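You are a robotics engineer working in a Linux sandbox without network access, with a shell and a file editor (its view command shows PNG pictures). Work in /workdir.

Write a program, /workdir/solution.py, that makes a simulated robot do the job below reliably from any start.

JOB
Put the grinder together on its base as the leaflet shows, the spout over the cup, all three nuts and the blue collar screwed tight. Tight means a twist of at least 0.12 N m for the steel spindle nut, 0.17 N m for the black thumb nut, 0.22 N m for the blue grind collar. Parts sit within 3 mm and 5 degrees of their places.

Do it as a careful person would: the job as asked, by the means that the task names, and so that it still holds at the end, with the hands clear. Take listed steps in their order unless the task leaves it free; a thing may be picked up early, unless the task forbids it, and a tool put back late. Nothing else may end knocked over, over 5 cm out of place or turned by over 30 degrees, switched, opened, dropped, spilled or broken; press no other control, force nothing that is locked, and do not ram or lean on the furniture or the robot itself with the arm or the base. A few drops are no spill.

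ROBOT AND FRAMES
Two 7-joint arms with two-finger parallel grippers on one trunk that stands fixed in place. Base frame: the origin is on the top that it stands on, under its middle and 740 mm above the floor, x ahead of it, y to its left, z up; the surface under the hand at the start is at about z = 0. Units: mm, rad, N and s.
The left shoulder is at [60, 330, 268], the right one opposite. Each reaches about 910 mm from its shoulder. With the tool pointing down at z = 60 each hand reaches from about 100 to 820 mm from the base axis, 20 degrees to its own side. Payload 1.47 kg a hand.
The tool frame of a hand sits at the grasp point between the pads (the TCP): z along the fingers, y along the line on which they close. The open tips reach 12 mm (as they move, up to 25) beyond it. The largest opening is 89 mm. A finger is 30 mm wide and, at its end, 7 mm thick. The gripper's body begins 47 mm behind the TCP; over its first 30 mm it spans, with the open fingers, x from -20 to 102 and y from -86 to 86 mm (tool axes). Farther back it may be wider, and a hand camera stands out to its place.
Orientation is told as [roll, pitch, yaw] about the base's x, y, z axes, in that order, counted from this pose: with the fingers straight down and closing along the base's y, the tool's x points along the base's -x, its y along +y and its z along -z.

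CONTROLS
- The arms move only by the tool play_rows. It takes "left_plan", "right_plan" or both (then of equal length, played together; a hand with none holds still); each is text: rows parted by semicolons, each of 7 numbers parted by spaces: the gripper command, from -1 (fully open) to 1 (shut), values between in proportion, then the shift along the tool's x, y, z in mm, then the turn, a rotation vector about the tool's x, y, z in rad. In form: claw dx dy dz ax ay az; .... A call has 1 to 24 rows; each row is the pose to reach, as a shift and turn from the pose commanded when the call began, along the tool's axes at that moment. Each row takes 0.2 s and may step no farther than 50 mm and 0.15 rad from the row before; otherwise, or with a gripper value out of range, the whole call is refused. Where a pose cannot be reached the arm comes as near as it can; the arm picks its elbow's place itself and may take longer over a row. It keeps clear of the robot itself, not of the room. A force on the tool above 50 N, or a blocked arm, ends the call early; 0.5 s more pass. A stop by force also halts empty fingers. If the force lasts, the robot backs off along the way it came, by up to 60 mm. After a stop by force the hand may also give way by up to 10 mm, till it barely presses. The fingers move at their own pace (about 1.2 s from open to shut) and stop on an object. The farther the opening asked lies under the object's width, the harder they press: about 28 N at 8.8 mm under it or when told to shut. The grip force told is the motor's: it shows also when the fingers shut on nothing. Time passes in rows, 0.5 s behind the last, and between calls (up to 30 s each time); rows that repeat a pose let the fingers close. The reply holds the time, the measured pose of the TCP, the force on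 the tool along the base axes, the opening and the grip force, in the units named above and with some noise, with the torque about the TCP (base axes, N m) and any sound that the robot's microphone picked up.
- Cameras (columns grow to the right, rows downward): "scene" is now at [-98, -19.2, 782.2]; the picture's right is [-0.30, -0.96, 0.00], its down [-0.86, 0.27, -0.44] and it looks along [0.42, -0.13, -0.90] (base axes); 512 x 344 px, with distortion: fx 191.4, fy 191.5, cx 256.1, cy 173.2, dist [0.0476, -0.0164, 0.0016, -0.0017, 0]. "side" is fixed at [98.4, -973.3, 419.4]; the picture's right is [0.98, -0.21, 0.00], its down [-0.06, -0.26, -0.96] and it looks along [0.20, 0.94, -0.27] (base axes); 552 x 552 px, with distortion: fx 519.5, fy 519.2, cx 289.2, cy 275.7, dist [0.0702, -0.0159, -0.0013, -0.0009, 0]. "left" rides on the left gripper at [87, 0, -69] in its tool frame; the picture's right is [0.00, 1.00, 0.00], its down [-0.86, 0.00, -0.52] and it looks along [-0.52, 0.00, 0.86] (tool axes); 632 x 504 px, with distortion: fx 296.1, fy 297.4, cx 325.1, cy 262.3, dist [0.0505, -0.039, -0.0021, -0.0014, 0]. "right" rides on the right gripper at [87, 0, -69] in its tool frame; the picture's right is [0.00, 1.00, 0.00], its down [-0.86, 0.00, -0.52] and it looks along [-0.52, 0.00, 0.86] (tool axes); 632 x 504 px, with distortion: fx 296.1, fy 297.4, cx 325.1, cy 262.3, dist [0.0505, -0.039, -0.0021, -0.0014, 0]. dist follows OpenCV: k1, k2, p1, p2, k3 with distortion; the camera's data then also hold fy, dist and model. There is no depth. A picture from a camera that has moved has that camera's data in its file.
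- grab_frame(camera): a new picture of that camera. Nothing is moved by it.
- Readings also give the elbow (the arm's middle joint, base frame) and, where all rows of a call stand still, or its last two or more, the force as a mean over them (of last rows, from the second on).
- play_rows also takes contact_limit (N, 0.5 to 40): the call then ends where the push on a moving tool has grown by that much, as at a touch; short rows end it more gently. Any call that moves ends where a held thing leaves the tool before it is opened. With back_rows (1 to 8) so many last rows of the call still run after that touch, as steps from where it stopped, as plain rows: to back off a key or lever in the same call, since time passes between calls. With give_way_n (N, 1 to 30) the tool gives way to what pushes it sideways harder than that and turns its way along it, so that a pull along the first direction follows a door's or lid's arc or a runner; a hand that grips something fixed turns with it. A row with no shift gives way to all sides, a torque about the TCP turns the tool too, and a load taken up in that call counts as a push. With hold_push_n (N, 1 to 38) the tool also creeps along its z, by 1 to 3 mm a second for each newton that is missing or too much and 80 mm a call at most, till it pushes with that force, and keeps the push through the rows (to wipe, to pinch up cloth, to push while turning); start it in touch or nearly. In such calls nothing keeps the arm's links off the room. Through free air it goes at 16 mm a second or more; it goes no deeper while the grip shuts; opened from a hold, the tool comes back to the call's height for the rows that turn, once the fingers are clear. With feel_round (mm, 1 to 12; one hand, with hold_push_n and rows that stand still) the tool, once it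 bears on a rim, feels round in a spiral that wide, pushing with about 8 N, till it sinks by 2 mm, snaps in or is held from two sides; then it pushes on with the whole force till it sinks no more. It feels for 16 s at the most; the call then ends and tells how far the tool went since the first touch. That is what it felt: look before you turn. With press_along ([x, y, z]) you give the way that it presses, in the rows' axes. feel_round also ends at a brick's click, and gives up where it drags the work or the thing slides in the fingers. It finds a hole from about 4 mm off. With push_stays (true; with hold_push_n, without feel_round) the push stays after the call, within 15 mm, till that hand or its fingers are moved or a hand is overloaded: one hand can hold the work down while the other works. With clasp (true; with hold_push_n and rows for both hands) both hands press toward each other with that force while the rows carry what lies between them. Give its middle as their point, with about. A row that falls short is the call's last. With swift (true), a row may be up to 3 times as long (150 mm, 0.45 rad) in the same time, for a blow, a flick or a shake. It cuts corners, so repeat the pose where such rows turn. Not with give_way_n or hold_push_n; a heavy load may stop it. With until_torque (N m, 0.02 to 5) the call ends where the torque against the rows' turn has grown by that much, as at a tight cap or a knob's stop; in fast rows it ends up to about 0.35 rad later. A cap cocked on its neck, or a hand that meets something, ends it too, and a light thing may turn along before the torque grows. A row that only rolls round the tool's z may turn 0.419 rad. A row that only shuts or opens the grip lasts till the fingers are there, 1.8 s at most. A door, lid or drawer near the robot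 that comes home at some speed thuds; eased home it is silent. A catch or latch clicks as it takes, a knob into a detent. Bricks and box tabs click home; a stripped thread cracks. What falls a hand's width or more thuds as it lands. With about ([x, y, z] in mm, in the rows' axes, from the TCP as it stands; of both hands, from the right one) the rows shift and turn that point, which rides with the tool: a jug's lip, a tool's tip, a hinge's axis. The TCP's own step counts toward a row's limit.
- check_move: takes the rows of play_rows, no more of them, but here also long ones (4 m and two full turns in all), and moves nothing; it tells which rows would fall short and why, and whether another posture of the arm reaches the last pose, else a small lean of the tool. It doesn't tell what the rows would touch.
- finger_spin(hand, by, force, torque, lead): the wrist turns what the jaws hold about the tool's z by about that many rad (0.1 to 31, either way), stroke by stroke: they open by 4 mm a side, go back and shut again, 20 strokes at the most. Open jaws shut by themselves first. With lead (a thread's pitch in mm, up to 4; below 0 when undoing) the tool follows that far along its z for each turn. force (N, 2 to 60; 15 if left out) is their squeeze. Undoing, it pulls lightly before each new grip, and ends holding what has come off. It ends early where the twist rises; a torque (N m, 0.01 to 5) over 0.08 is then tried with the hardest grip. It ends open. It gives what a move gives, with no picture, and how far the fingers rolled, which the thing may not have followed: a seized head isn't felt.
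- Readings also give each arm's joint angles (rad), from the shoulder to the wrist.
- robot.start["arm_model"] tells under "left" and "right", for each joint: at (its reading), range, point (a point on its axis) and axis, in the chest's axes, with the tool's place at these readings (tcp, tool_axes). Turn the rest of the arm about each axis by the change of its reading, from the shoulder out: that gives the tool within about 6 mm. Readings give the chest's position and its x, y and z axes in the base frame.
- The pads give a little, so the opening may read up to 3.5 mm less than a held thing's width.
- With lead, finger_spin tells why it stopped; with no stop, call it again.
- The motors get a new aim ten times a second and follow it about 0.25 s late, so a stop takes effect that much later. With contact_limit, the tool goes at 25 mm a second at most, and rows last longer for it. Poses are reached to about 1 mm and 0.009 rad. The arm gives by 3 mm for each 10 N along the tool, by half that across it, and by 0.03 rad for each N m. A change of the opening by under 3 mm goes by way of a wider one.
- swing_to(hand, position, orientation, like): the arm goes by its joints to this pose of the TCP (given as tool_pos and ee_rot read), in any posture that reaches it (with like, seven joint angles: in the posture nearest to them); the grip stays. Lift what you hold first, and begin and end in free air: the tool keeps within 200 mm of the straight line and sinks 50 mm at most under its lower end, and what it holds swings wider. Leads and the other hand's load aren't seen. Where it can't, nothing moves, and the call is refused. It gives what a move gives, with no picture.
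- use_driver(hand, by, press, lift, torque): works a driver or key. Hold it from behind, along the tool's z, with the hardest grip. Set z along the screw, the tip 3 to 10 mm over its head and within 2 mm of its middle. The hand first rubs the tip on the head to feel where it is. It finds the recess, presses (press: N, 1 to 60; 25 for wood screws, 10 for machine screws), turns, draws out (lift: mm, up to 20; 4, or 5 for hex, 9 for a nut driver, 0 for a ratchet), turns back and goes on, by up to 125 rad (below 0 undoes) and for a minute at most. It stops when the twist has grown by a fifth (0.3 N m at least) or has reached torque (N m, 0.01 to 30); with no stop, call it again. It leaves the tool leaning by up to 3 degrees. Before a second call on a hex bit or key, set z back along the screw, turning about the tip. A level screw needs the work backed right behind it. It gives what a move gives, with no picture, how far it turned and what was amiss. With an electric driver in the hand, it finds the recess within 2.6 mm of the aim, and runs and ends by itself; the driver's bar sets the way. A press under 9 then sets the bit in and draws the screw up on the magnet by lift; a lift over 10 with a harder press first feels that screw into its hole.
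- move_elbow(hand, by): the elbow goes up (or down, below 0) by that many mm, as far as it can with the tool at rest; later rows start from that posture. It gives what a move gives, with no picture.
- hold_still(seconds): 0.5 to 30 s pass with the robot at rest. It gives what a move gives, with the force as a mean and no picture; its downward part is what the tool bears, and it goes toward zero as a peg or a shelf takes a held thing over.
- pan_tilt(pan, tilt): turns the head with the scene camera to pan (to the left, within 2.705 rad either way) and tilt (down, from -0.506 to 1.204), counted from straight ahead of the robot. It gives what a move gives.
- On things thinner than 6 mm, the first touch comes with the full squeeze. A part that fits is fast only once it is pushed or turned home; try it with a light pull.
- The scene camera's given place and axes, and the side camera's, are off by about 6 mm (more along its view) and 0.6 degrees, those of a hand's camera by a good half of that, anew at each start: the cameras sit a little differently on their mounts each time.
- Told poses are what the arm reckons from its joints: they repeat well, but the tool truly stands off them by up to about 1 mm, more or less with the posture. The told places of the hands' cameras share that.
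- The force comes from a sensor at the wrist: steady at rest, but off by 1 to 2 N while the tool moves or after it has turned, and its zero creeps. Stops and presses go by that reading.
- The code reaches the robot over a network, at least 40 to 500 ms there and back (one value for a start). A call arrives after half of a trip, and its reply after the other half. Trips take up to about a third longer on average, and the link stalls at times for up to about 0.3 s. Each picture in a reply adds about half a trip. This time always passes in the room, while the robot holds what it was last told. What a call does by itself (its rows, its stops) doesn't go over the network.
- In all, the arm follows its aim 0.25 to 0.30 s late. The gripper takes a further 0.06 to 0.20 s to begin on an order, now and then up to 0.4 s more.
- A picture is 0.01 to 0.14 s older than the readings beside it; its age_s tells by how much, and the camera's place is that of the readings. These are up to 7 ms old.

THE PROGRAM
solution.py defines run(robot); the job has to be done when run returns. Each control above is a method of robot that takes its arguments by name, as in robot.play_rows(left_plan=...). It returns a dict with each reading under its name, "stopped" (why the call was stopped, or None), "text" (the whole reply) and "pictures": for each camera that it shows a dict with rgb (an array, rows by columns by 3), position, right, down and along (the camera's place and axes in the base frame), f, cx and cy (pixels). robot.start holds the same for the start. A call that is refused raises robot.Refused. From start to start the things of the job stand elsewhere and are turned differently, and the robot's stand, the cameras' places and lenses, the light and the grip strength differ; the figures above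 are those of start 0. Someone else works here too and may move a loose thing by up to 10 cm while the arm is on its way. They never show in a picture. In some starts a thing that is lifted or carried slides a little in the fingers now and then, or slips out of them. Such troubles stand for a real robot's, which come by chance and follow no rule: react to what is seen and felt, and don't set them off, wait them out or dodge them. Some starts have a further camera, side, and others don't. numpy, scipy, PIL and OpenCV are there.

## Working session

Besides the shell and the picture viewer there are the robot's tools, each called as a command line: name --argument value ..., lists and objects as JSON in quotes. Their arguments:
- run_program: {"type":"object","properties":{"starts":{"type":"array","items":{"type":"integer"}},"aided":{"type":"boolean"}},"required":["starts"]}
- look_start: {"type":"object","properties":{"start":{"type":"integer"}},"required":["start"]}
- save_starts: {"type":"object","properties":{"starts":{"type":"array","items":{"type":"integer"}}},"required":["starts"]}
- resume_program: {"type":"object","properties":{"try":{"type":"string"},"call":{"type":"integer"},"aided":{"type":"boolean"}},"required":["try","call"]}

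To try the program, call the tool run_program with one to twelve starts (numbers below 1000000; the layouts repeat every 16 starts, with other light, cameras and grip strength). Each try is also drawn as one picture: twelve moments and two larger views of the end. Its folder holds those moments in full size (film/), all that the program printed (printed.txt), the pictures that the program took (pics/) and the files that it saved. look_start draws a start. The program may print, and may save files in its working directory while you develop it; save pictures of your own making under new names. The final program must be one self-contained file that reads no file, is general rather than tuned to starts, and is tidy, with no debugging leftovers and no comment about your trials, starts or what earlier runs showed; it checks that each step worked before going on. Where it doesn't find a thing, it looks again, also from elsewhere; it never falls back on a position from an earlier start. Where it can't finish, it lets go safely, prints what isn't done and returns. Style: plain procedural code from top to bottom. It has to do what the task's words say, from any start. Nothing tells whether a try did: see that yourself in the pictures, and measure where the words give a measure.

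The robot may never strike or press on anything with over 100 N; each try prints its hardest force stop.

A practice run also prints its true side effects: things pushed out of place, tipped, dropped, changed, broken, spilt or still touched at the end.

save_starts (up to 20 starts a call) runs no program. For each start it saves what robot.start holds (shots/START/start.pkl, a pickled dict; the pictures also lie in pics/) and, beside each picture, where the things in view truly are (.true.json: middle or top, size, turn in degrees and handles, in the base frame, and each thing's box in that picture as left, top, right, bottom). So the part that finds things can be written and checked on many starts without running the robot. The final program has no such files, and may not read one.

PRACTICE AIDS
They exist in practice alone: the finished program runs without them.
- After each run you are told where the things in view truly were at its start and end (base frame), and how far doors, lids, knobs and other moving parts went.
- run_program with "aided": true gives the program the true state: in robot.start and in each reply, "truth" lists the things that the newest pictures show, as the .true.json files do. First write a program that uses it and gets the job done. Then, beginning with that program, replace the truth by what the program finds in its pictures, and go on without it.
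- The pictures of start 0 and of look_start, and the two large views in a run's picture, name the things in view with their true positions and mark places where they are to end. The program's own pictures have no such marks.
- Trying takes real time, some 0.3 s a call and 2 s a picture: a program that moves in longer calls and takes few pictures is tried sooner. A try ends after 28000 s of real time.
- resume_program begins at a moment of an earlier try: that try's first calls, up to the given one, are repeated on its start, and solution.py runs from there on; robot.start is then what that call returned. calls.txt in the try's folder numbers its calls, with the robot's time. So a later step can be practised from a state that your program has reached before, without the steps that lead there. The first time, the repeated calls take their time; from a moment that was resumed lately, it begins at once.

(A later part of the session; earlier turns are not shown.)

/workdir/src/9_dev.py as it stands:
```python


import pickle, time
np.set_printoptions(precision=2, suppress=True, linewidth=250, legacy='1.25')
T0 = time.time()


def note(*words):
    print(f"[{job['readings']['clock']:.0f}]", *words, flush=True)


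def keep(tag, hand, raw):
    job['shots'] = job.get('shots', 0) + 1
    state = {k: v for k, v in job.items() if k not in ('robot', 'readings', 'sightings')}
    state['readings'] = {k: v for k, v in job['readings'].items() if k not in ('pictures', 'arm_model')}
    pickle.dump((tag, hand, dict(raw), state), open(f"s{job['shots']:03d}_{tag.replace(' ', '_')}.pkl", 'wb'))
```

```bash
cd /workdir && ls && wc -l src/*.py && cat build.py && cat src/1_head.py
```

```text
ba.py
build.py
devlib.py
dv.py
ef.py
exp.py
fitbase.py
mock.py
mont.py
mount0r.npy
mounts.pkl
pics
prof.py
runs
rz.py
sheet.py
shots
sight.pkl
solution.py
src
start0
t_base.py
t_cal.py
t_cal2.py
t_cal3.py
t_find.py
t_find2.py
t_lay.py
t_out.py
tru.py
v
vp.py
  112 src/1_head.py
  226 src/2_vision.py
  101 src/3_find.py
  280 src/4_room.py
  492 src/5_job.py
   16 src/9_dev.py
 1227 total
import sys,re
src=''.join(open(f'/workdir/src/{f}.py').read() for f in('1_head','2_vision','3_find','4_room','5_job'))
if sys.argv[1]=='final':
    src=''.join(l for l in src.splitlines(True) if not l.rstrip().endswith('# dev')).replace('STEPS[:LAST]','STEPS')
    src=re.sub(r"picture\(hand, (?:'[a-z ]*'|tag)(?: \+ kind)?\)","picture(hand)",src).replace("def picture(hand, tag='')","def picture(hand)")
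    src=re.sub(r", '(over|placed) '\)",")",src).replace("seat, tag):","seat):")
else: src+=open('/workdir/src/9_dev.py').read()+f'\nLAST = {sys.argv[1]}\n'
open('/workdir/solution.py','w').write(src); compile(src,'s','exec'); print(len(src.splitlines()),'lines')
"""Put the grinder together on its base, in the leaflet's order.

The head camera finds the base and the hand cameras find the parts. Each part
is measured from above, gripped, measured again in the fingers, lowered onto
its seat under a force guard and then checked by its height and by a picture.
Lengths are in mm, angles in rad, forces in N, twists in N m.
"""
import cv2
import numpy as np
from scipy.ndimage import maximum_filter, uniform_filter1d
from scipy.spatial.transform import Rotation

cv2.setNumThreads(1)

# Half of each part's cross-section as (radius, height) corners.
OUTLINE = {
    'cup': [(0, 0), (26, 0), (26, 58), (23.4, 58), (23.4, 3), (0, 3)],
    'bush': [(4.6, 0), (10, 0), (10, 8), (4.6, 8)],
    'sweeper': [(4.6, 0), (23, 0), (23, 3), (10, 3), (10, 10), (4.6, 10)],
    'cone': [(4.6, 0), (15.5, 0), (9.5, 18), (4.6, 18)],
    'worm': [(4.6, 0), (10, 0), (10, 12), (4.6, 12)],
    'spindle nut': [(3.2, 0), (10.2, 0), (10.2, 13), (3.2, 13)],
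    'housing': [(24.8, 0), (29, 0), (29, 56), (25.2, 56)],
    'thumb nut': [(3.2, 0), (11.8, 0), (11.8, 15), (3.2, 15)],
    'ring': [(17, 0), (24, 0), (24, 30), (28.5, 30), (28.5, 38), (17.5, 38), (13.7, 18)],
    'collar': [(30, 0), (33.6, 0), (33.6, 18), (27, 18), (27, 32), (21.5, 32), (21.5, 14), (30, 14)],
    'seal': [(17.8, 0), (21, 0), (21, 8), (24.5, 8), (24.5, 16), (17.8, 16)],
    'hopper': [(14.5, 0), (17, 0), (17, 12), (22, 12), (29, 30), (29, 68), (26.8, 68), (26.8, 34), (22, 34), (14.5, 14)],
    'guard': [(0, 0), (7, 0), (7, 24), (0, 24), (0, 0), (20.5, 0), (25, 0), (25, 4), (20.5, 4), (20.5, 0)],
    'lid': [(0, 0), (26, 0), (26, 7), (29, 7), (29, 11), (9, 11), (9, 25), (0, 25)],
    'spindle': [(0, 84.7), (3.9, 84.7), (3.9, 129.7), (3.1, 129.7), (3.1, 141.7), (0, 141.7)],
    'stud': [(0, 78.7), (3.1, 78.7), (3.1, 97), (0, 97)],
}
# The rings (radius, height) that show best from above; the colour is read just inside the first.
RINGS = {
    'cup': [(26, 58), (23.4, 58)],
    'bush': [(10, 8), (4.6, 8)],
    'sweeper': [(10, 10), (4.6, 10), (23, 3)],
    'cone': [(9.5, 18), (4.6, 18), (15, 1)],
    'worm': [(10, 12), (4.6, 12)],
    'spindle nut': [(10.2, 13), (3.2, 13)],
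    'housing': [(29, 56), (25.2, 56)],
    'thumb nut': [(11.8, 15), (3.2, 15)],
    'ring': [(28.5, 38), (17.5, 38), (13.7, 18)],
    'collar': [(27, 32), (21.5, 32), (33.6, 18)],
    'seal': [(24.5, 16), (17.8, 16)],
    'hopper': [(28, 68), (28, 32), (22, 34), (22, 12), (16, 13)],
    'guard': [(25, 4), (20.5, 4), (7, 24)],
    'lid': [(29, 11)],
}
# Colour against the table as logarithms: brightness, redness, blueness, and the spread of the brightness.
TINT = {
    'cup': (-0.5, 0.44, -0.31, 0.3),
    'bush': (-0.2, 0.2, -0.74, 0.45),
    'sweeper': (0.18, 0.01, 0.0, 0.15),
    'cone': (0.1, -0.03, 0.05, 0.35),
    'worm': (-0.32, -0.52, -0.33, 0.3),
    'spindle nut': (0.0, -0.02, 0.04, 0.3),
    'housing': (0.08, -0.03, 0.05, 0.25),
    'thumb nut': (-0.96, -0.01, 0.04, 0.25),
    'ring': (-0.65, -0.04, 0.07, 0.2),
    'collar': (-0.5, -0.34, 0.44, 0.3),
    'seal': (-1.0, 0.86, -0.03, 0.3),
    'hopper': (-0.07, 0.02, -0.02, 0.15),
    'guard': (-0.14, 0.19, -0.63, 0.3),
    'lid': (-1.12, 0.0, 0.03, 0.25),
}
BOX_HALF = np.array([49.5, 84.6])
BOX_TOP = 78.7
BOX_ROUND = 7.7
STUD_OFFSET = 66.0
CUP_OFFSET = 83.0

# Where the fingers take each part: its width there, and the fingertips' height over its foot.
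GRIP = {
    'cup': (52, 38), 'bush': (20, 2), 'sweeper': (46, 2), 'cone': (31, 1.5), 'worm': (21, 2.5),
    'spindle nut': (21, 4), 'housing': (59, 34), 'thumb nut': (24, 8), 'ring': (57, 31),
    'collar': (54, 21), 'seal': (49, 9.5), 'hopper': (58, 48), 'guard': (14, 17), 'lid': (18, 13),
}
# The leaflet's steps: the part, its seat on the base (toward the back, to the left), the height of its foot
# where it enters and where it rests, and the part that it enters where that is not the base.
STEPS = [
    ('cup', (-CUP_OFFSET, 0), 14, 9, None),
    ('bush', (0, 0), 143, 84, None),
    ('sweeper', (0, 0), 143, 92, None),
    ('cone', (0, 0), 143, 102, None),
    ('worm', (0, 0), 143, 120, None),
    ('spindle nut', (0, 0), 143, 138.6, None),
    ('housing', (0, 0), 146, 78, None),
    ('thumb nut', (0, STUD_OFFSET), 98, 92.3, None),
    ('thumb nut', (0, -STUD_OFFSET), 98, 92.3, None),
    ('ring', (0, 0), 146, 104, 'housing'),
    ('collar', (0, 0), 146, 134.5, 'ring'),
    ('seal', (0, 0), 160, 152, 'collar'),
    ('hopper', (0, 0), 168, 156, 'seal'),
    ('guard', (0, 0), 224, 190, 'hopper'),
    ('lid', (0, 0), 224, 217, 'hopper'),
]
# Pitch, the height of the foot once screwed home, and the twist asked for.
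THREAD = {'spindle nut': (1, 132.5, 0.12), 'thumb nut': (1, 84, 0.17), 'collar': (2, 128, 0.22)}

SHOULDER = {'left': np.array([60.0, 330.0]), 'right': np.array([60.0, -330.0])}
INWARD = {'left': -1, 'right': 1}
OPEN = 88.8
HIGH = 330.0
CAMERA_OUT = 87.0
LOOK_BACK = 57.0
# Survey views: the bearing from the shoulder (inward counts up), the reach and the tool's tilt.
SURVEY = [(1.25, 280, 0), (0.45, 470, 0.3), (0.2, 280, 0), (-0.8, 280, 0)]
MORE_VIEWS = [(1.9, 250, 0), (0.85, 430, 0.3), (0.7, 250, 0), (-0.25, 470, 0.3), (-0.3, 250, 0), (-1.4, 250, 0)]

job = {}
```

```bash
cd /workdir && cat src/2_vision.py src/3_find.py
```

```text
# ---------------------------------------------------------------- geometry

def unit(angle):
    return np.stack([np.cos(angle), np.sin(angle)], -1)


def wrap(angle):
    return (angle + np.pi) % (2 * np.pi) - np.pi


def heading(vector):
    return np.arctan2(vector[1], vector[0])


def turn(rotation_vector):
    return cv2.Rodrigues(np.array(rotation_vector, float))[0]


def with_z(xy, z):
    xy = np.asarray(xy, float)
    return np.concatenate([xy, np.broadcast_to(z, xy.shape[:-1])[..., None]], -1)


def upright(xy, z=0.0, yaw=0.0):
    """A pose: position and rotation vector."""
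    return np.array([xy[0], xy[1], z, 0, 0, yaw])


def to_world(pose, points):
    return np.asarray(points) @ turn(pose[3:6]).T + pose[:3]


def to_local(pose, points):
    return (np.asarray(points) - pose[:3]) @ turn(pose[3:6])


def grid(centre, reach, cell):
    steps = cell * np.arange(-int(reach / cell), int(reach / cell) + 1)
    return np.stack(np.meshgrid(centre[0] + steps, centre[1] + steps), -1)


# ---------------------------------------------------------------- pictures

def develop(raw):
    """Undistort a picture and note its grain and its camera."""
    lens = np.array([[raw['f'], 0, raw['cx']], [0, raw['fy'], raw['cy']], [0, 0, 1]])
    maps = cv2.initUndistortRectifyMap(lens, np.array(raw['dist'], float), None, lens,
                                       raw['rgb'].shape[1::-1], cv2.CV_32FC1)
    image = cv2.remap(raw['rgb'], *maps, cv2.INTER_CUBIC, borderMode=cv2.BORDER_REPLICATE)
    rows = image[::7].astype(np.float32)
    grain = np.median(np.linalg.norm(rows[:, 2:] - rows[:, :-2], axis=-1))
    axes = Rotation.from_matrix(np.c_[raw['right'], raw['down'], raw['along']]).as_matrix()
    return dict(image=image, grain=max(grain, 1.5), lens=lens, axes=axes, eye=np.array(raw['position'], float))


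def remount(pic, mount):
    """The same picture with its camera shifted and turned along its own axes."""
    return dict(pic, eye=pic['eye'] + pic['axes'] @ mount[:3], axes=pic['axes'] @ turn(mount[3:]))


def project(pic, points):
    rays = (points - pic['eye']) @ pic['axes'] @ pic['lens'].T
    return rays[..., :2] / np.maximum(rays[..., 2:], 1e-3)


def in_frame(pic, pixels, above_fingers=False):
    rows, columns = pic['image'].shape[:2]
    if above_fingers:
        rows = pic['lens'][1, 2] + 0.15 * pic['lens'][1, 1]
    return (pixels > 5).all(-1) & (pixels[..., 0] < columns - 6) & (pixels[..., 1] < rows - 6)


def sample(pic, pixels):
    flat = pixels.reshape(len(pixels), -1, 2).astype(np.float32)
    colours = cv2.remap(pic['image'].astype(np.float32), flat, None, cv2.INTER_CUBIC,
                        borderMode=cv2.BORDER_REPLICATE)
    return colours.reshape(*pixels.shape[:-1], 3)


def plan_view(pic, cells, z):
    """The picture laid on the level plane at height z, one pixel for each cell of a grid."""
    cell = cells[0, 1, 0] - cells[0, 0, 0]
    plane = np.c_[[cell, 0, 0], [0, cell, 0], with_z(cells[0, 0], z) - pic['eye']]
    view = cv2.warpPerspective(pic['image'], pic['lens'] @ pic['axes'].T @ plane, cells.shape[1::-1],
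                               flags=cv2.INTER_CUBIC | cv2.WARP_INVERSE_MAP, borderMode=cv2.BORDER_REPLICATE)
    return view.astype(np.float32)


# ---------------------------------------------------------------- edge models
# An edge model takes the camera's place in the thing's own frame and gives
# curves of CURVE points each, and which of those points can be seen.

CURVE = 48
AROUND = unit(np.linspace(0, 2 * np.pi, CURVE, endpoint=False))


def unhidden(kind, curves, eye):
    """Which points the round body of this kind does not hide from the eye."""
    if kind == 'hopper':
        return np.ones(curves.shape[:-1], bool)
    solid = np.zeros((640, 160), np.uint8)
    cv2.fillPoly(solid, [np.int32(np.round((np.array(OUTLINE[kind]) + (0, 2)) * 4))], 1)
    solid = cv2.erode(solid, np.ones((3, 3), np.uint8))
    rays = eye - curves
    rays /= np.linalg.norm(rays, axis=-1, keepdims=True)
    path = curves[..., None, :] + rays[..., None, :] * np.geomspace(0.8, 70, 32)[:, None]
    column = np.minimum(np.hypot(path[..., 0], path[..., 1]) * 4 + 0.5, 159).astype(int)
    row = np.clip((path[..., 2] + 2) * 4 + 0.5, 0, 639).astype(int)
    return ~solid[row, column].any(-1)


def round_edges(kind, eye):
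    corners = OUTLINE[kind]
    curves = [with_z(r * AROUND, z) for r, z in dict.fromkeys(corners) if r > 0]
    distance = np.hypot(*eye[:2])
    for (r, low), (r_high, high) in zip(corners, corners[1:]):
        if r == r_high and high - low > 6 and 0 < r < 0.8 * distance:
            for side in (-1, 1):
                flank = r * unit(heading(eye) + side * np.arccos(r / distance))
                curves.append(np.linspace(with_z(flank, low + 1), with_z(flank, high - 1), CURVE))
    curves = np.array(curves)
    return curves, unhidden(kind, curves, eye)


def part_edges(kind, eye):
    curves, seen = round_edges(kind, eye)
    if kind != 'housing':
        return curves, seen
    wings = []
    for side in (-1, 1):
        wings.append(with_z(3.5 * AROUND + (0, side * STUD_OFFSET), 6))
        wings.append(np.linspace((-11, side * 79, 6), (11, side * 79, 6), CURVE))
        wings += [np.linspace((x, side * 34, 6), (x, side * 77, 6), CURVE) for x in (-13, 13)]
    wings = np.array(wings)
    return np.concatenate([curves, wings]), np.concatenate([seen, unhidden(kind, wings, eye)])


def box_edges(eye):
    """The outline of the base's rounded top, as seen from above it."""
    curves, seen = [], []
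    for across in (0, 1):
        for side in (-1, 1):
            centre = np.array([BOX_HALF[across], BOX_TOP]) - BOX_ROUND
            sight = np.array([side * eye[across], eye[2]]) - centre
            out, z = centre + BOX_ROUND * unit(heading(sight) - np.pi / 2)
            line = np.zeros((CURVE, 3))
            line[:, across] = side * out
            line[:, 1 - across] = np.linspace(-1, 1, CURVE) * (BOX_HALF[1 - across] - 8)
            line[:, 2] = z
            curves.append(line)
            seen.append(np.full(CURVE, sight[0] < BOX_ROUND - 2))
    return np.array(curves), np.array(seen)


def bare_base_edges(eye):
    pieces = [box_edges(eye), round_edges('spindle', eye)]
    for side in (-1, 1):
        place = np.array([0, side * STUD_OFFSET, 0])
        curves, seen = round_edges('stud', eye - place)
        pieces.append((curves + place, seen))
    return tuple(np.concatenate(piece) for piece in zip(*pieces))


# ---------------------------------------------------------------- fitting

def nearest_edges(pic, pixels, span):
    """For each point of the curves: the normal, the offset to the edge along it, and the edge's clarity."""
    along = np.gradient(pixels, axis=1)
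    spacing = np.linalg.norm(along, axis=-1) + 1e-9
    along /= spacing[..., None]
    normal = along[..., ::-1] * (1, -1)
    steps = np.arange(-span - 1.5, span + 1.6, 0.5)
    across = pixels[..., None, :] + steps[:, None] * normal[..., None, :]
    colours = sum(sample(pic, across + k * along[..., None, :]) for k in (-1.2, 0, 1.2)) / 3
    colours = uniform_filter1d(colours, 3, axis=1)
    slope = np.linalg.norm(colours[..., 3:, :] - colours[..., :-3, :], axis=-1)
    steps = steps[3:] - 0.75
    before, here, after = slope[..., :-2], slope[..., 1:-1], slope[..., 2:]
    offsets = steps[1:-1] + 0.25 * np.clip((after - before) / np.maximum(2 * here - before - after, 1e-6), -1, 1)
    merit = here * ((here >= before) & (here >= after)) * np.exp(-(offsets / span) ** 2)
    best = merit.argmax(-1)[..., None]
    strength = np.take_along_axis(here * (merit > 0), best, -1)[..., 0] / pic['grain']
    clarity = strength ** 2 / (strength ** 2 + 1.5 ** 2)
    return normal, np.take_along_axis(offsets, best, -1)[..., 0], clarity, np.minimum(spacing, 4) ** 0.5


def fit(pics, model, start, slack, spans=(3, 2, 1.5, 1.5)):
    """Move an edge model onto the edges in the pictures.

    start is a pose, or a pose followed by a change of the camera's mount; slack
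    is how far each of its numbers may be off. Returns the fitted numbers and
    the share of the model that lies on clear edges.
    """
    def pixels_at(pic, curves, numbers):
        return project(remount(pic, numbers[6:]) if len(numbers) > 6 else pic, to_world(numbers, curves))

    nudges = np.diag(slack)[np.flatnonzero(slack)].astype(float)
    change = np.zeros(len(nudges))
    for span in spans:
        numbers = start + change @ nudges
        rows = []
        for pic in pics:
            curves, seen = model(to_local(numbers, pic['eye']))
            pixels = pixels_at(pic, curves, numbers)
            seen = seen & in_frame(pic, pixels)
            normal, offset, clarity, length = nearest_edges(pic, pixels, span)
            slopes = [((pixels_at(pic, curves, numbers + 0.01 * nudge) - pixels) * normal).sum(-1) * 100
                      for nudge in nudges]
            rows.append(np.stack([offset, clarity, length, *slopes], -1)[seen])
        rows = np.concatenate(rows)
        if len(rows) < 20:
            return start, 0.0
        offset, clarity, length, slopes = *rows[:, :3].T, rows[:, 3:]
        miss = offset
        for scale in span * np.array([1, 0.6, 0.4, 0.3, 0.3]):
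            weighted = slopes.T * (clarity * length / (1 + (miss / scale) ** 2) ** 2)
            step = np.linalg.solve(weighted @ slopes + np.eye(len(change)), weighted @ offset - change)
            miss = offset - slopes @ step
        change += step
    return start + change @ nudges, np.average(clarity * np.exp(-(miss / 0.9) ** 2), weights=length)


def fit_part(pics, kind, start, slack, spans=(3, 2, 1.5, 1.5)):
    return fit(pics, lambda eye: part_edges(kind, eye), start, slack, spans)


# ---------------------------------------------------------------- finding

def sight_base(pic, centre, reach):
    """The likeliest place of the navy box, with the black tray in front of it, and how well it shows."""
    cells = grid(centre, reach, 3.0)
    framed = in_frame(pic, project(pic, with_z(cells, BOX_TOP)))
    near = np.linalg.norm(cells - centre, axis=-1) < 300
    table = np.percentile(plan_view(pic, cells, 0)[framed & near], 65, axis=0)
    navy = framed
    for z in (15, BOX_TOP):
        colour = plan_view(pic, cells, z) / table
        blueness = (colour[..., 2] - colour[..., 0]) / (colour.sum(-1) + 0.3)
        navy = np.minimum(navy, np.clip(blueness / 0.07, 0, 1) * (colour[..., 1] < 0.75))
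    window = grid((0, 0), 120, 3.0)
    best = (-1,)
    for yaw in np.arange(0, np.pi, 0.04):
        outside = (abs(window @ unit(yaw + np.array([0, np.pi / 2])).T) - BOX_HALF).max(-1)
        inside, border = outside < 0, (outside > 0) & (outside < 18)
        score = cv2.filter2D(np.float32(navy), -1, np.float32(inside / inside.sum() - border / border.sum()))
        score *= cells[..., 0] > 130
        best = max(best, (score.max(), yaw, *cells.reshape(-1, 2)[score.argmax()]))
    score, yaw, *xy = best
    tray = with_z(grid((-CUP_OFFSET - 8, 0), 20, 5.0), 10)
    return score, min((upright(xy, 0, yaw - half) for half in (0, np.pi)),
                      key=lambda pose: np.median(sample(pic, project(pic, to_world(pose, tray)))))


def ring_evidence(pic, cells, kinds):
    """For each kind, how well the picture's edges form its rings about each cell of a grid."""
    cell = cells[0, 1, 0] - cells[0, 0, 0]
    view = cv2.GaussianBlur(plan_view(pic, cells, 0), (0, 0), 0.7)
    dx, dy = (cv2.Sobel(view, -1, *order, scale=1 / 8) for order in ((1, 0), (0, 1)))
    xx, yy, xy = (cv2.GaussianBlur((a * b).sum(-1), (0, 0), 0.6) for a, b in ((dx, dx), (dy, dy), (dx, dy)))
    weight = in_frame(pic, project(pic, with_z(cells, 0)), True) / (xx + yy + (0.25 * pic['grain']) ** 2)
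    field = np.float32((xx - yy) * weight), np.float32(2 * xy * weight)
    nadir = (pic['eye'][:2] - cells[0, 0]) / cell
    evidence = {}
    for kind in kinds:
        evidence[kind] = 0
        for radius, z in RINGS[kind]:
            swell = pic['eye'][2] / (pic['eye'][2] - z)
            x, y = np.moveaxis(grid((0, 0), radius * swell + 2 * cell, cell), -1, 0)
            band = np.exp(-((np.hypot(x, y) - radius * swell) / (0.7 * cell)) ** 2)
            twice = 2 * np.arctan2(y, x)
            score = sum(cv2.filter2D(part, -1, np.float32(band * wave(twice) / band.sum()), borderType=cv2.BORDER_CONSTANT)
                        for part, wave in zip(field, (np.cos, np.sin)))
            score = cv2.warpAffine(score, np.c_[swell * np.eye(2), (1 - swell) * nadir], score.shape[::-1],
                                   flags=cv2.INTER_LINEAR | cv2.WARP_INVERSE_MAP)
            evidence[kind] += score / len(RINGS[kind])
    return evidence


def tint(pic, kind, xy):
    """The colour of a part's top against the table round it: brightness, redness and blueness, as logarithms."""
    radius, z = RINGS[kind][0]
    widest = max(RINGS[kind])[0]
    face = sample(pic, project(pic, with_z(xy + (radius - 2) * AROUND, z)))
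    table = sample(pic, project(pic, with_z(xy + np.concatenate([(widest + gap) * AROUND for gap in (15, 30, 45)]), 0)))
    table = table[np.argsort(table.min(-1))[len(table) // 2:-len(table) // 6]]
    red, green, blue = np.log((np.median(face, 0) + 8) / (np.median(table, 0) + 8))
    return np.array([green, red - green, blue - green])


def colour_match(pic, kind, xy):
    *expected, spread = TINT[kind]
    hue_spread = 0.06 + 0.2 * np.hypot(*expected[1:])
    return np.exp(-0.25 * np.sum(((tint(pic, kind, xy) - expected) / (spread, hue_spread, hue_spread)) ** 2))


def housing_yaw(pic, xy):
    """The turn that puts the dark spout and the two wing holes where the picture shows them."""
    def brightness(points, z):
        return np.log(sample(pic, project(pic, with_z(xy + points, z)))[..., 1].clip(0) + 8)

    yaws = np.arange(0, 2 * np.pi, 0.03)
    spout = np.array([-along * unit(yaws) + across * unit(yaws + np.pi / 2)
                      for along in (45, 55, 65) for across in (-6, 0, 6)])
    score = -brightness(spout, 22).mean(0)
    for side in (-1, 1):
        holes = side * STUD_OFFSET * unit(yaws + np.pi / 2)
        score += 0.5 * (brightness(holes + 8 * AROUND[::6, None], 6).min(0) - brightness(holes[None], 6)[0]).clip(0)
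    return wrap(yaws[score.argmax()])


def sight_parts(pic, kinds, centre, reach):
    """Everything about the centre that may be a part of these kinds, as (merit, kind, pose)."""
    cells = grid(centre, reach, max(1.0, pic['eye'][2] / 280))
    sightings = []
    for kind, evidence in ring_evidence(pic, cells, kinds).items():
        peaks = (evidence == maximum_filter(evidence, 15)) & (evidence > 0.2)
        for strength, xy in sorted(zip(evidence[peaks], cells[peaks]), key=lambda peak: -peak[0])[:15]:
            match = colour_match(pic, kind, xy)
            if strength * match < 0.15:
                continue
            winged = kind == 'housing'
            pose, quality = fit_part([pic], kind, upright(xy, 0, housing_yaw(pic, xy) if winged else 0),
                                     [2, 2, 0, 0, 0, 0.05 * winged])
            sightings.append((np.sqrt(strength * quality) * match, kind, pose))
    return sightings
```

```bash
cd /workdir && cat src/4_room.py
```

```text
# ---------------------------------------------------------------- room
# Obstacles are upright cylinders: rows of x, y, radius and top. A stance of a
# hand is x, y, z of the TCP, the bearing of its camera, and its tilt that way.

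def radius_of(kind):
    return max(OUTLINE[kind])[0]


def height_of(kind):
    return max(z for _, z in OUTLINE[kind])


def cylinders_at(pose, cylinders):
    cylinders = np.array(cylinders, float)
    return np.c_[to_world(pose, with_z(cylinders[:, :2], 0))[:, :2], cylinders[:, 2:]]


def part_cylinders(kind, pose):
    cylinders = [(0, 0, radius_of(kind), pose[2] + height_of(kind))]
    if kind == 'housing':
        cylinders += [(0, y, 16, pose[2] + 12) for y in (-68, -44, 44, 68)]
        cylinders += [(x, 0, 13, pose[2] + 22) for x in (-63, -42)]
    return cylinders_at(pose, cylinders)


def grinder_cylinders():
    box = [(x, y, 12, BOX_TOP) for x in np.linspace(-39, 39, 5) for y in np.linspace(-74, 74, 9)]
    box += [(-CUP_OFFSET, 0, 42, 14), (0, 0, 5, 143), (0, STUD_OFFSET, 4, 98), (0, -STUD_OFFSET, 4, 98)]
    fitted = [part_cylinders(kind, upright(seat, z)) for kind, seat, z in job['fitted']]
    return cylinders_at(job['base'], np.concatenate([box, *fitted]))


def robot_cylinders():
    feet = [(*shoulder, radius, top) for shoulder in SHOULDER.values() for radius, top in ((63, 15), (46, 300))]
    return np.array([*feet, (0, 0, 30, 500)])


def clearance(points, cylinders):
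    points = points.reshape(-1, 1, 3)
    beside = np.linalg.norm(points[..., :2] - cylinders[:, :2], axis=-1) - cylinders[:, 2]
    return np.maximum(beside, points[..., 2] - cylinders[:, 3]).min()


def behind_base(points):
    return to_local(job['base'], points)[..., 0]


def leaflet_height(points):
    """The leaflet leans back behind the base: its height under these points, below zero in front of it."""
    return np.minimum(1.5 * (behind_base(points) - 190), 270)


def near_wall(points):
    return behind_base(points).max() > 395


def tool_axes(stance):
    cos, sin = unit(stance[3])
    return np.array([[cos, sin, 0], [sin, -cos, 0], [0, 0, -1]]) @ turn([0, stance[4], 0])


def tip_length(gap):
    """How far the fingertips reach beyond the TCP at this opening."""
    return np.sqrt(55 ** 2 - (gap / 2 - 9) ** 2) - 30


def hand_points(stance, gap):
    """Points on the fingers, the gripper's body, the camera and the wrist."""
    tip = tip_length(gap)
    fingers = [(x, side * (gap / 2 + out), z) for x in (-15, 0, 15) for side in (-1, 1)
               for out, z in ((0, tip), (7, tip), (14, tip - 20), (27, tip - 46), (42, -47))]
    camera = [(x, y, -47) for x in (40, 60, 80, 102) for y in (-22, 0, 22)]
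    wrist = [with_z(AROUND[::4] * half, z) for half, z in (((38, 55), -77), ((48, 48), -170))]
    return np.concatenate([fingers, camera, *wrist]) @ tool_axes(stance).T + stance[:3]


def headroom(hand, stance):
    """The lowest TCP height at which the hand and its load pass well over everything there."""
    points = hand_points(stance, job['opening'][hand])
    if job['load'] and job['load']['hand'] == hand:
        reach = 80 if job['load']['kind'] == 'housing' else radius_of(job['load']['kind'])
        foot = stance[:3] + tool_axes(stance) @ job['load']['foot']
        points = np.concatenate([points, [foot], foot + with_z(reach * AROUND[::3], 0)])
    cylinders = grinder_cylinders()
    near = np.linalg.norm(points[:, None, :2] - cylinders[:, :2], axis=-1) < cylinders[:, 2] + 20
    under = np.maximum((near * cylinders[:, 3]).max(-1), leaflet_height(points)).clip(height_of('hopper'))
    return stance[2] + (under + 14 - points[:, 2]).max()


def loose_parts():
    """Give each part that is still loose the best sighting that overlaps no better one."""
    wanted, parts, taken = list(job['loose']), [], np.array([(0, 0, 0, 0)])
    for _, kind, pose in sorted(job['sightings'], key=lambda sighting: -sighting[0]):
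        if kind in wanted:
            own = part_cylinders(kind, pose)
            gaps = np.linalg.norm(own[:, None, :2] - taken[:, :2], axis=-1) - own[:, None, 2] - taken[:, 2]
            if gaps.min() > -5:
                wanted.remove(kind)
                parts.append((kind, pose))
                taken = np.concatenate([taken, own])
    return parts


def obstacles(but_at):
    """Everything on the table except the part at this place."""
    parts = [part_cylinders(kind, pose) for kind, pose in loose_parts() if np.linalg.norm(pose[:2] - but_at) > 15]
    return np.concatenate([grinder_cylinders(), robot_cylinders(), *parts])


# ---------------------------------------------------------------- moving

def command(control, **arguments):
    reply = getattr(job['robot'], control)(**arguments)
    if 'clock' in reply:
        job['readings'] = reply
    if reply.get('stopped'): note('  stop', control, reply['stopped'][:150])  # dev
    if 'sound' in reply['text'] or 'microphone' in reply['text']: note('  SOUND', [l for l in reply['text'].split('\n') if 'sound' in l or 'micro' in l])  # dev
    return reply


def reading(hand, name):
    return np.array(job['readings'][f'{hand}_{name}'], float)


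def tool_now(hand):
    axes = Rotation.from_euler('xyz', reading(hand, 'ee_rot')).as_matrix() * (-1, 1, -1)
    return reading(hand, 'tool_pos'), axes


def stance_now(hand):
    position, axes = tool_now(hand)
    return np.array([*position, heading(axes[:, 1]) + np.pi / 2, np.arcsin(axes[2, 0])])


def plan_text(hand, moves):
    claw = np.clip(1 - 2 * job['opening'][hand] / OPEN, -1, 1)
    return {f'{hand}_plan': '; '.join(' '.join(f'{value:.4f}' for value in (claw, *move)) for move in moves)}


def moves_to(hand, stances):
    position, axes = tool_now(hand)
    return [(*(stance[:3] - position) @ axes, *Rotation.from_matrix(axes.T @ tool_axes(stance)).as_rotvec())
            for stance in stances]


def play(hand, moves, **guards):
    return command('play_rows', **plan_text(hand, moves), **guards)['stopped']


def stay(hand, **guards):
    return play(hand, np.zeros((2, 6)), **guards)


def set_fingers(hand, gap):
    job['opening'][hand] = gap
    stay(hand)


def follow(hand, stances, step=42, **guards):
    """Go through the stances in straight lines. Returns why the hand stopped early, if it did."""
    corners = np.array([stance_now(hand), *stances])
    corners[:, 3] = np.unwrap(corners[:, 3])
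    path = []
    for start, end in zip(corners, corners[1:]):
        rows = max(np.linalg.norm((end - start)[:3]) / step, np.linalg.norm((end - start)[3:]) / 0.13)
        path += list(np.linspace(start, end, int(rows) + 2)[1:])
    for piece in np.array_split(path + path[-1:], len(path) // 22 + 1):
        stopped = play(hand, moves_to(hand, piece), **guards)
        if stopped:
            return stopped
    return None


def lower(hand, stance, limit=4):
    """Go gently down to the stance, or till something is touched."""
    follow(hand, [stance], step=6, contact_limit=limit)


def at_height(stance, z):
    return np.array([stance[0], stance[1], z, stance[3], stance[4]])


def bearing(hand, xy):
    return heading(xy[:2] - SHOULDER[hand])


def reach_to(hand, xy):
    return np.linalg.norm(xy[:2] - SHOULDER[hand])


def route(hand, goal):
    """Stances from here to the goal: round the shoulder, the way that the wrist can roll, and over everything."""
    ends = np.array([[bearing(hand, end), reach_to(hand, end), end[2], wrap(end[3] - bearing(hand, end)), end[4]]
                     for end in (stance_now(hand), goal)])
    roll = -INWARD[hand] * reading(hand, 'joint angles')[6]
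    ends[0, 3] = roll + wrap(ends[0, 3] - roll)
    sweep, stretch, _, twist, lean = ends[1] - ends[0]
    count = int(max(np.hypot(sweep * ends[:, 1].max(), stretch) / 36, np.hypot(sweep + twist, lean) / 0.125)) + 2
    path = np.array([(*SHOULDER[hand] + reach * unit(angle), z, angle + roll, tilt)
                     for angle, reach, z, roll, tilt in np.linspace(*ends, count)])
    needed = np.maximum(maximum_filter([headroom(hand, stance) for stance in path], 3), path[:, 2])
    path[:, 2] = np.minimum(np.maximum.accumulate(needed), np.maximum.accumulate(needed[::-1])[::-1])
    if path[0, 2] < ends[0, 2] + 3:
        path = path[1:]
    return [*path, goal] if path[-1, 2] > goal[2] + 1 else [*path[:-1], goal]


def in_reach(hand, stances):
    stances = stances[:-3][::len(stances) // 20 + 1] + stances[-3:]
    try:
        text = command('check_move', **plan_text(hand, moves_to(hand, stances)))['text']
    except job['robot'].Refused:
        return False
    if 'fall short' in text: note('  check', stances[-1], text[:200])  # dev
    return 'fall short' not in text


def travel(hand, goal):
    """Returns whether the hand came to the goal."""
    stopped = follow(hand, route(hand, goal))
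    miss = stance_now(hand) - goal
    if np.linalg.norm(miss[:3]) > 3: note('  travel miss', hand, goal, miss, reading(hand, 'joint angles'))  # dev
    return not stopped and np.linalg.norm(miss[:3]) < 6 and abs(wrap(miss[3])) < 0.1


def swing(hand, stance):
    """Go by the joints to a stance in free air, ending with the elbow up. Returns whether that was possible."""
    reach = reach_to(hand, stance)
    like = [INWARD[hand] * bearing(hand, stance), np.interp(reach, (150, 370, 700), (-0.8, -0.25, 1.0)), 0,
            np.interp(reach, (150, 370, 700), (2.9, 2.4, 0.9)), 0, 1,
            -INWARD[hand] * wrap(stance[3] - bearing(hand, stance))]
    orientation = Rotation.from_matrix(tool_axes(stance) * (-1, 1, -1)).as_euler('xyz')
    try:
        return not command('swing_to', hand=hand, position=stance[:3].tolist(), orientation=orientation.tolist(),
                           like=[float(angle) for angle in like])['stopped']
    except job['robot'].Refused:
        note('  swing refused', hand, stance)  # dev
        return False


def straighten(hand):
    """Bring an elbow that has wandered back to the top."""
    if abs(reading(hand, 'joint angles')[[2, 4]]).max() > 0.4:
        stance = stance_now(hand)
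        stance[2] = max(stance[2], headroom(hand, stance) + 50)
        before = reading(hand, 'joint angles')  # dev
        follow(hand, [stance])
        swing(hand, stance)
        note('  straighten', before, reading(hand, 'joint angles'))  # dev


def high_stance(hand, inward, reach, tilt=0.0):
    angle = INWARD[hand] * inward
    return np.array([*SHOULDER[hand] + reach * unit(angle), HIGH, angle, tilt])


def clear_of_wall(hand, inward, reach):
    """Whether the hand can swing out to this bearing without coming near the wall."""
    return not any(near_wall(hand_points(high_stance(hand, angle, reach), OPEN)) for angle in np.linspace(1, inward, 9))


def parking(hand):
    inward = next((angle for angle in np.arange(-0.7, 1, 0.2) if clear_of_wall(hand, angle, 260)), 1)
    return high_stance(hand, inward, 260)


def park(hand):
    goal = parking(hand)
    if np.linalg.norm((stance_now(hand) - goal)[:3]) > 20:
        job['opening'][hand] = OPEN
        if not (travel(hand, goal) or travel(hand, goal)):
            raise RuntimeError(f'the {hand} arm cannot be moved out of the way')
        straighten(hand)


def take_turn(hand):
    park('left' if hand == 'right' else 'right')
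    straighten(hand)
```

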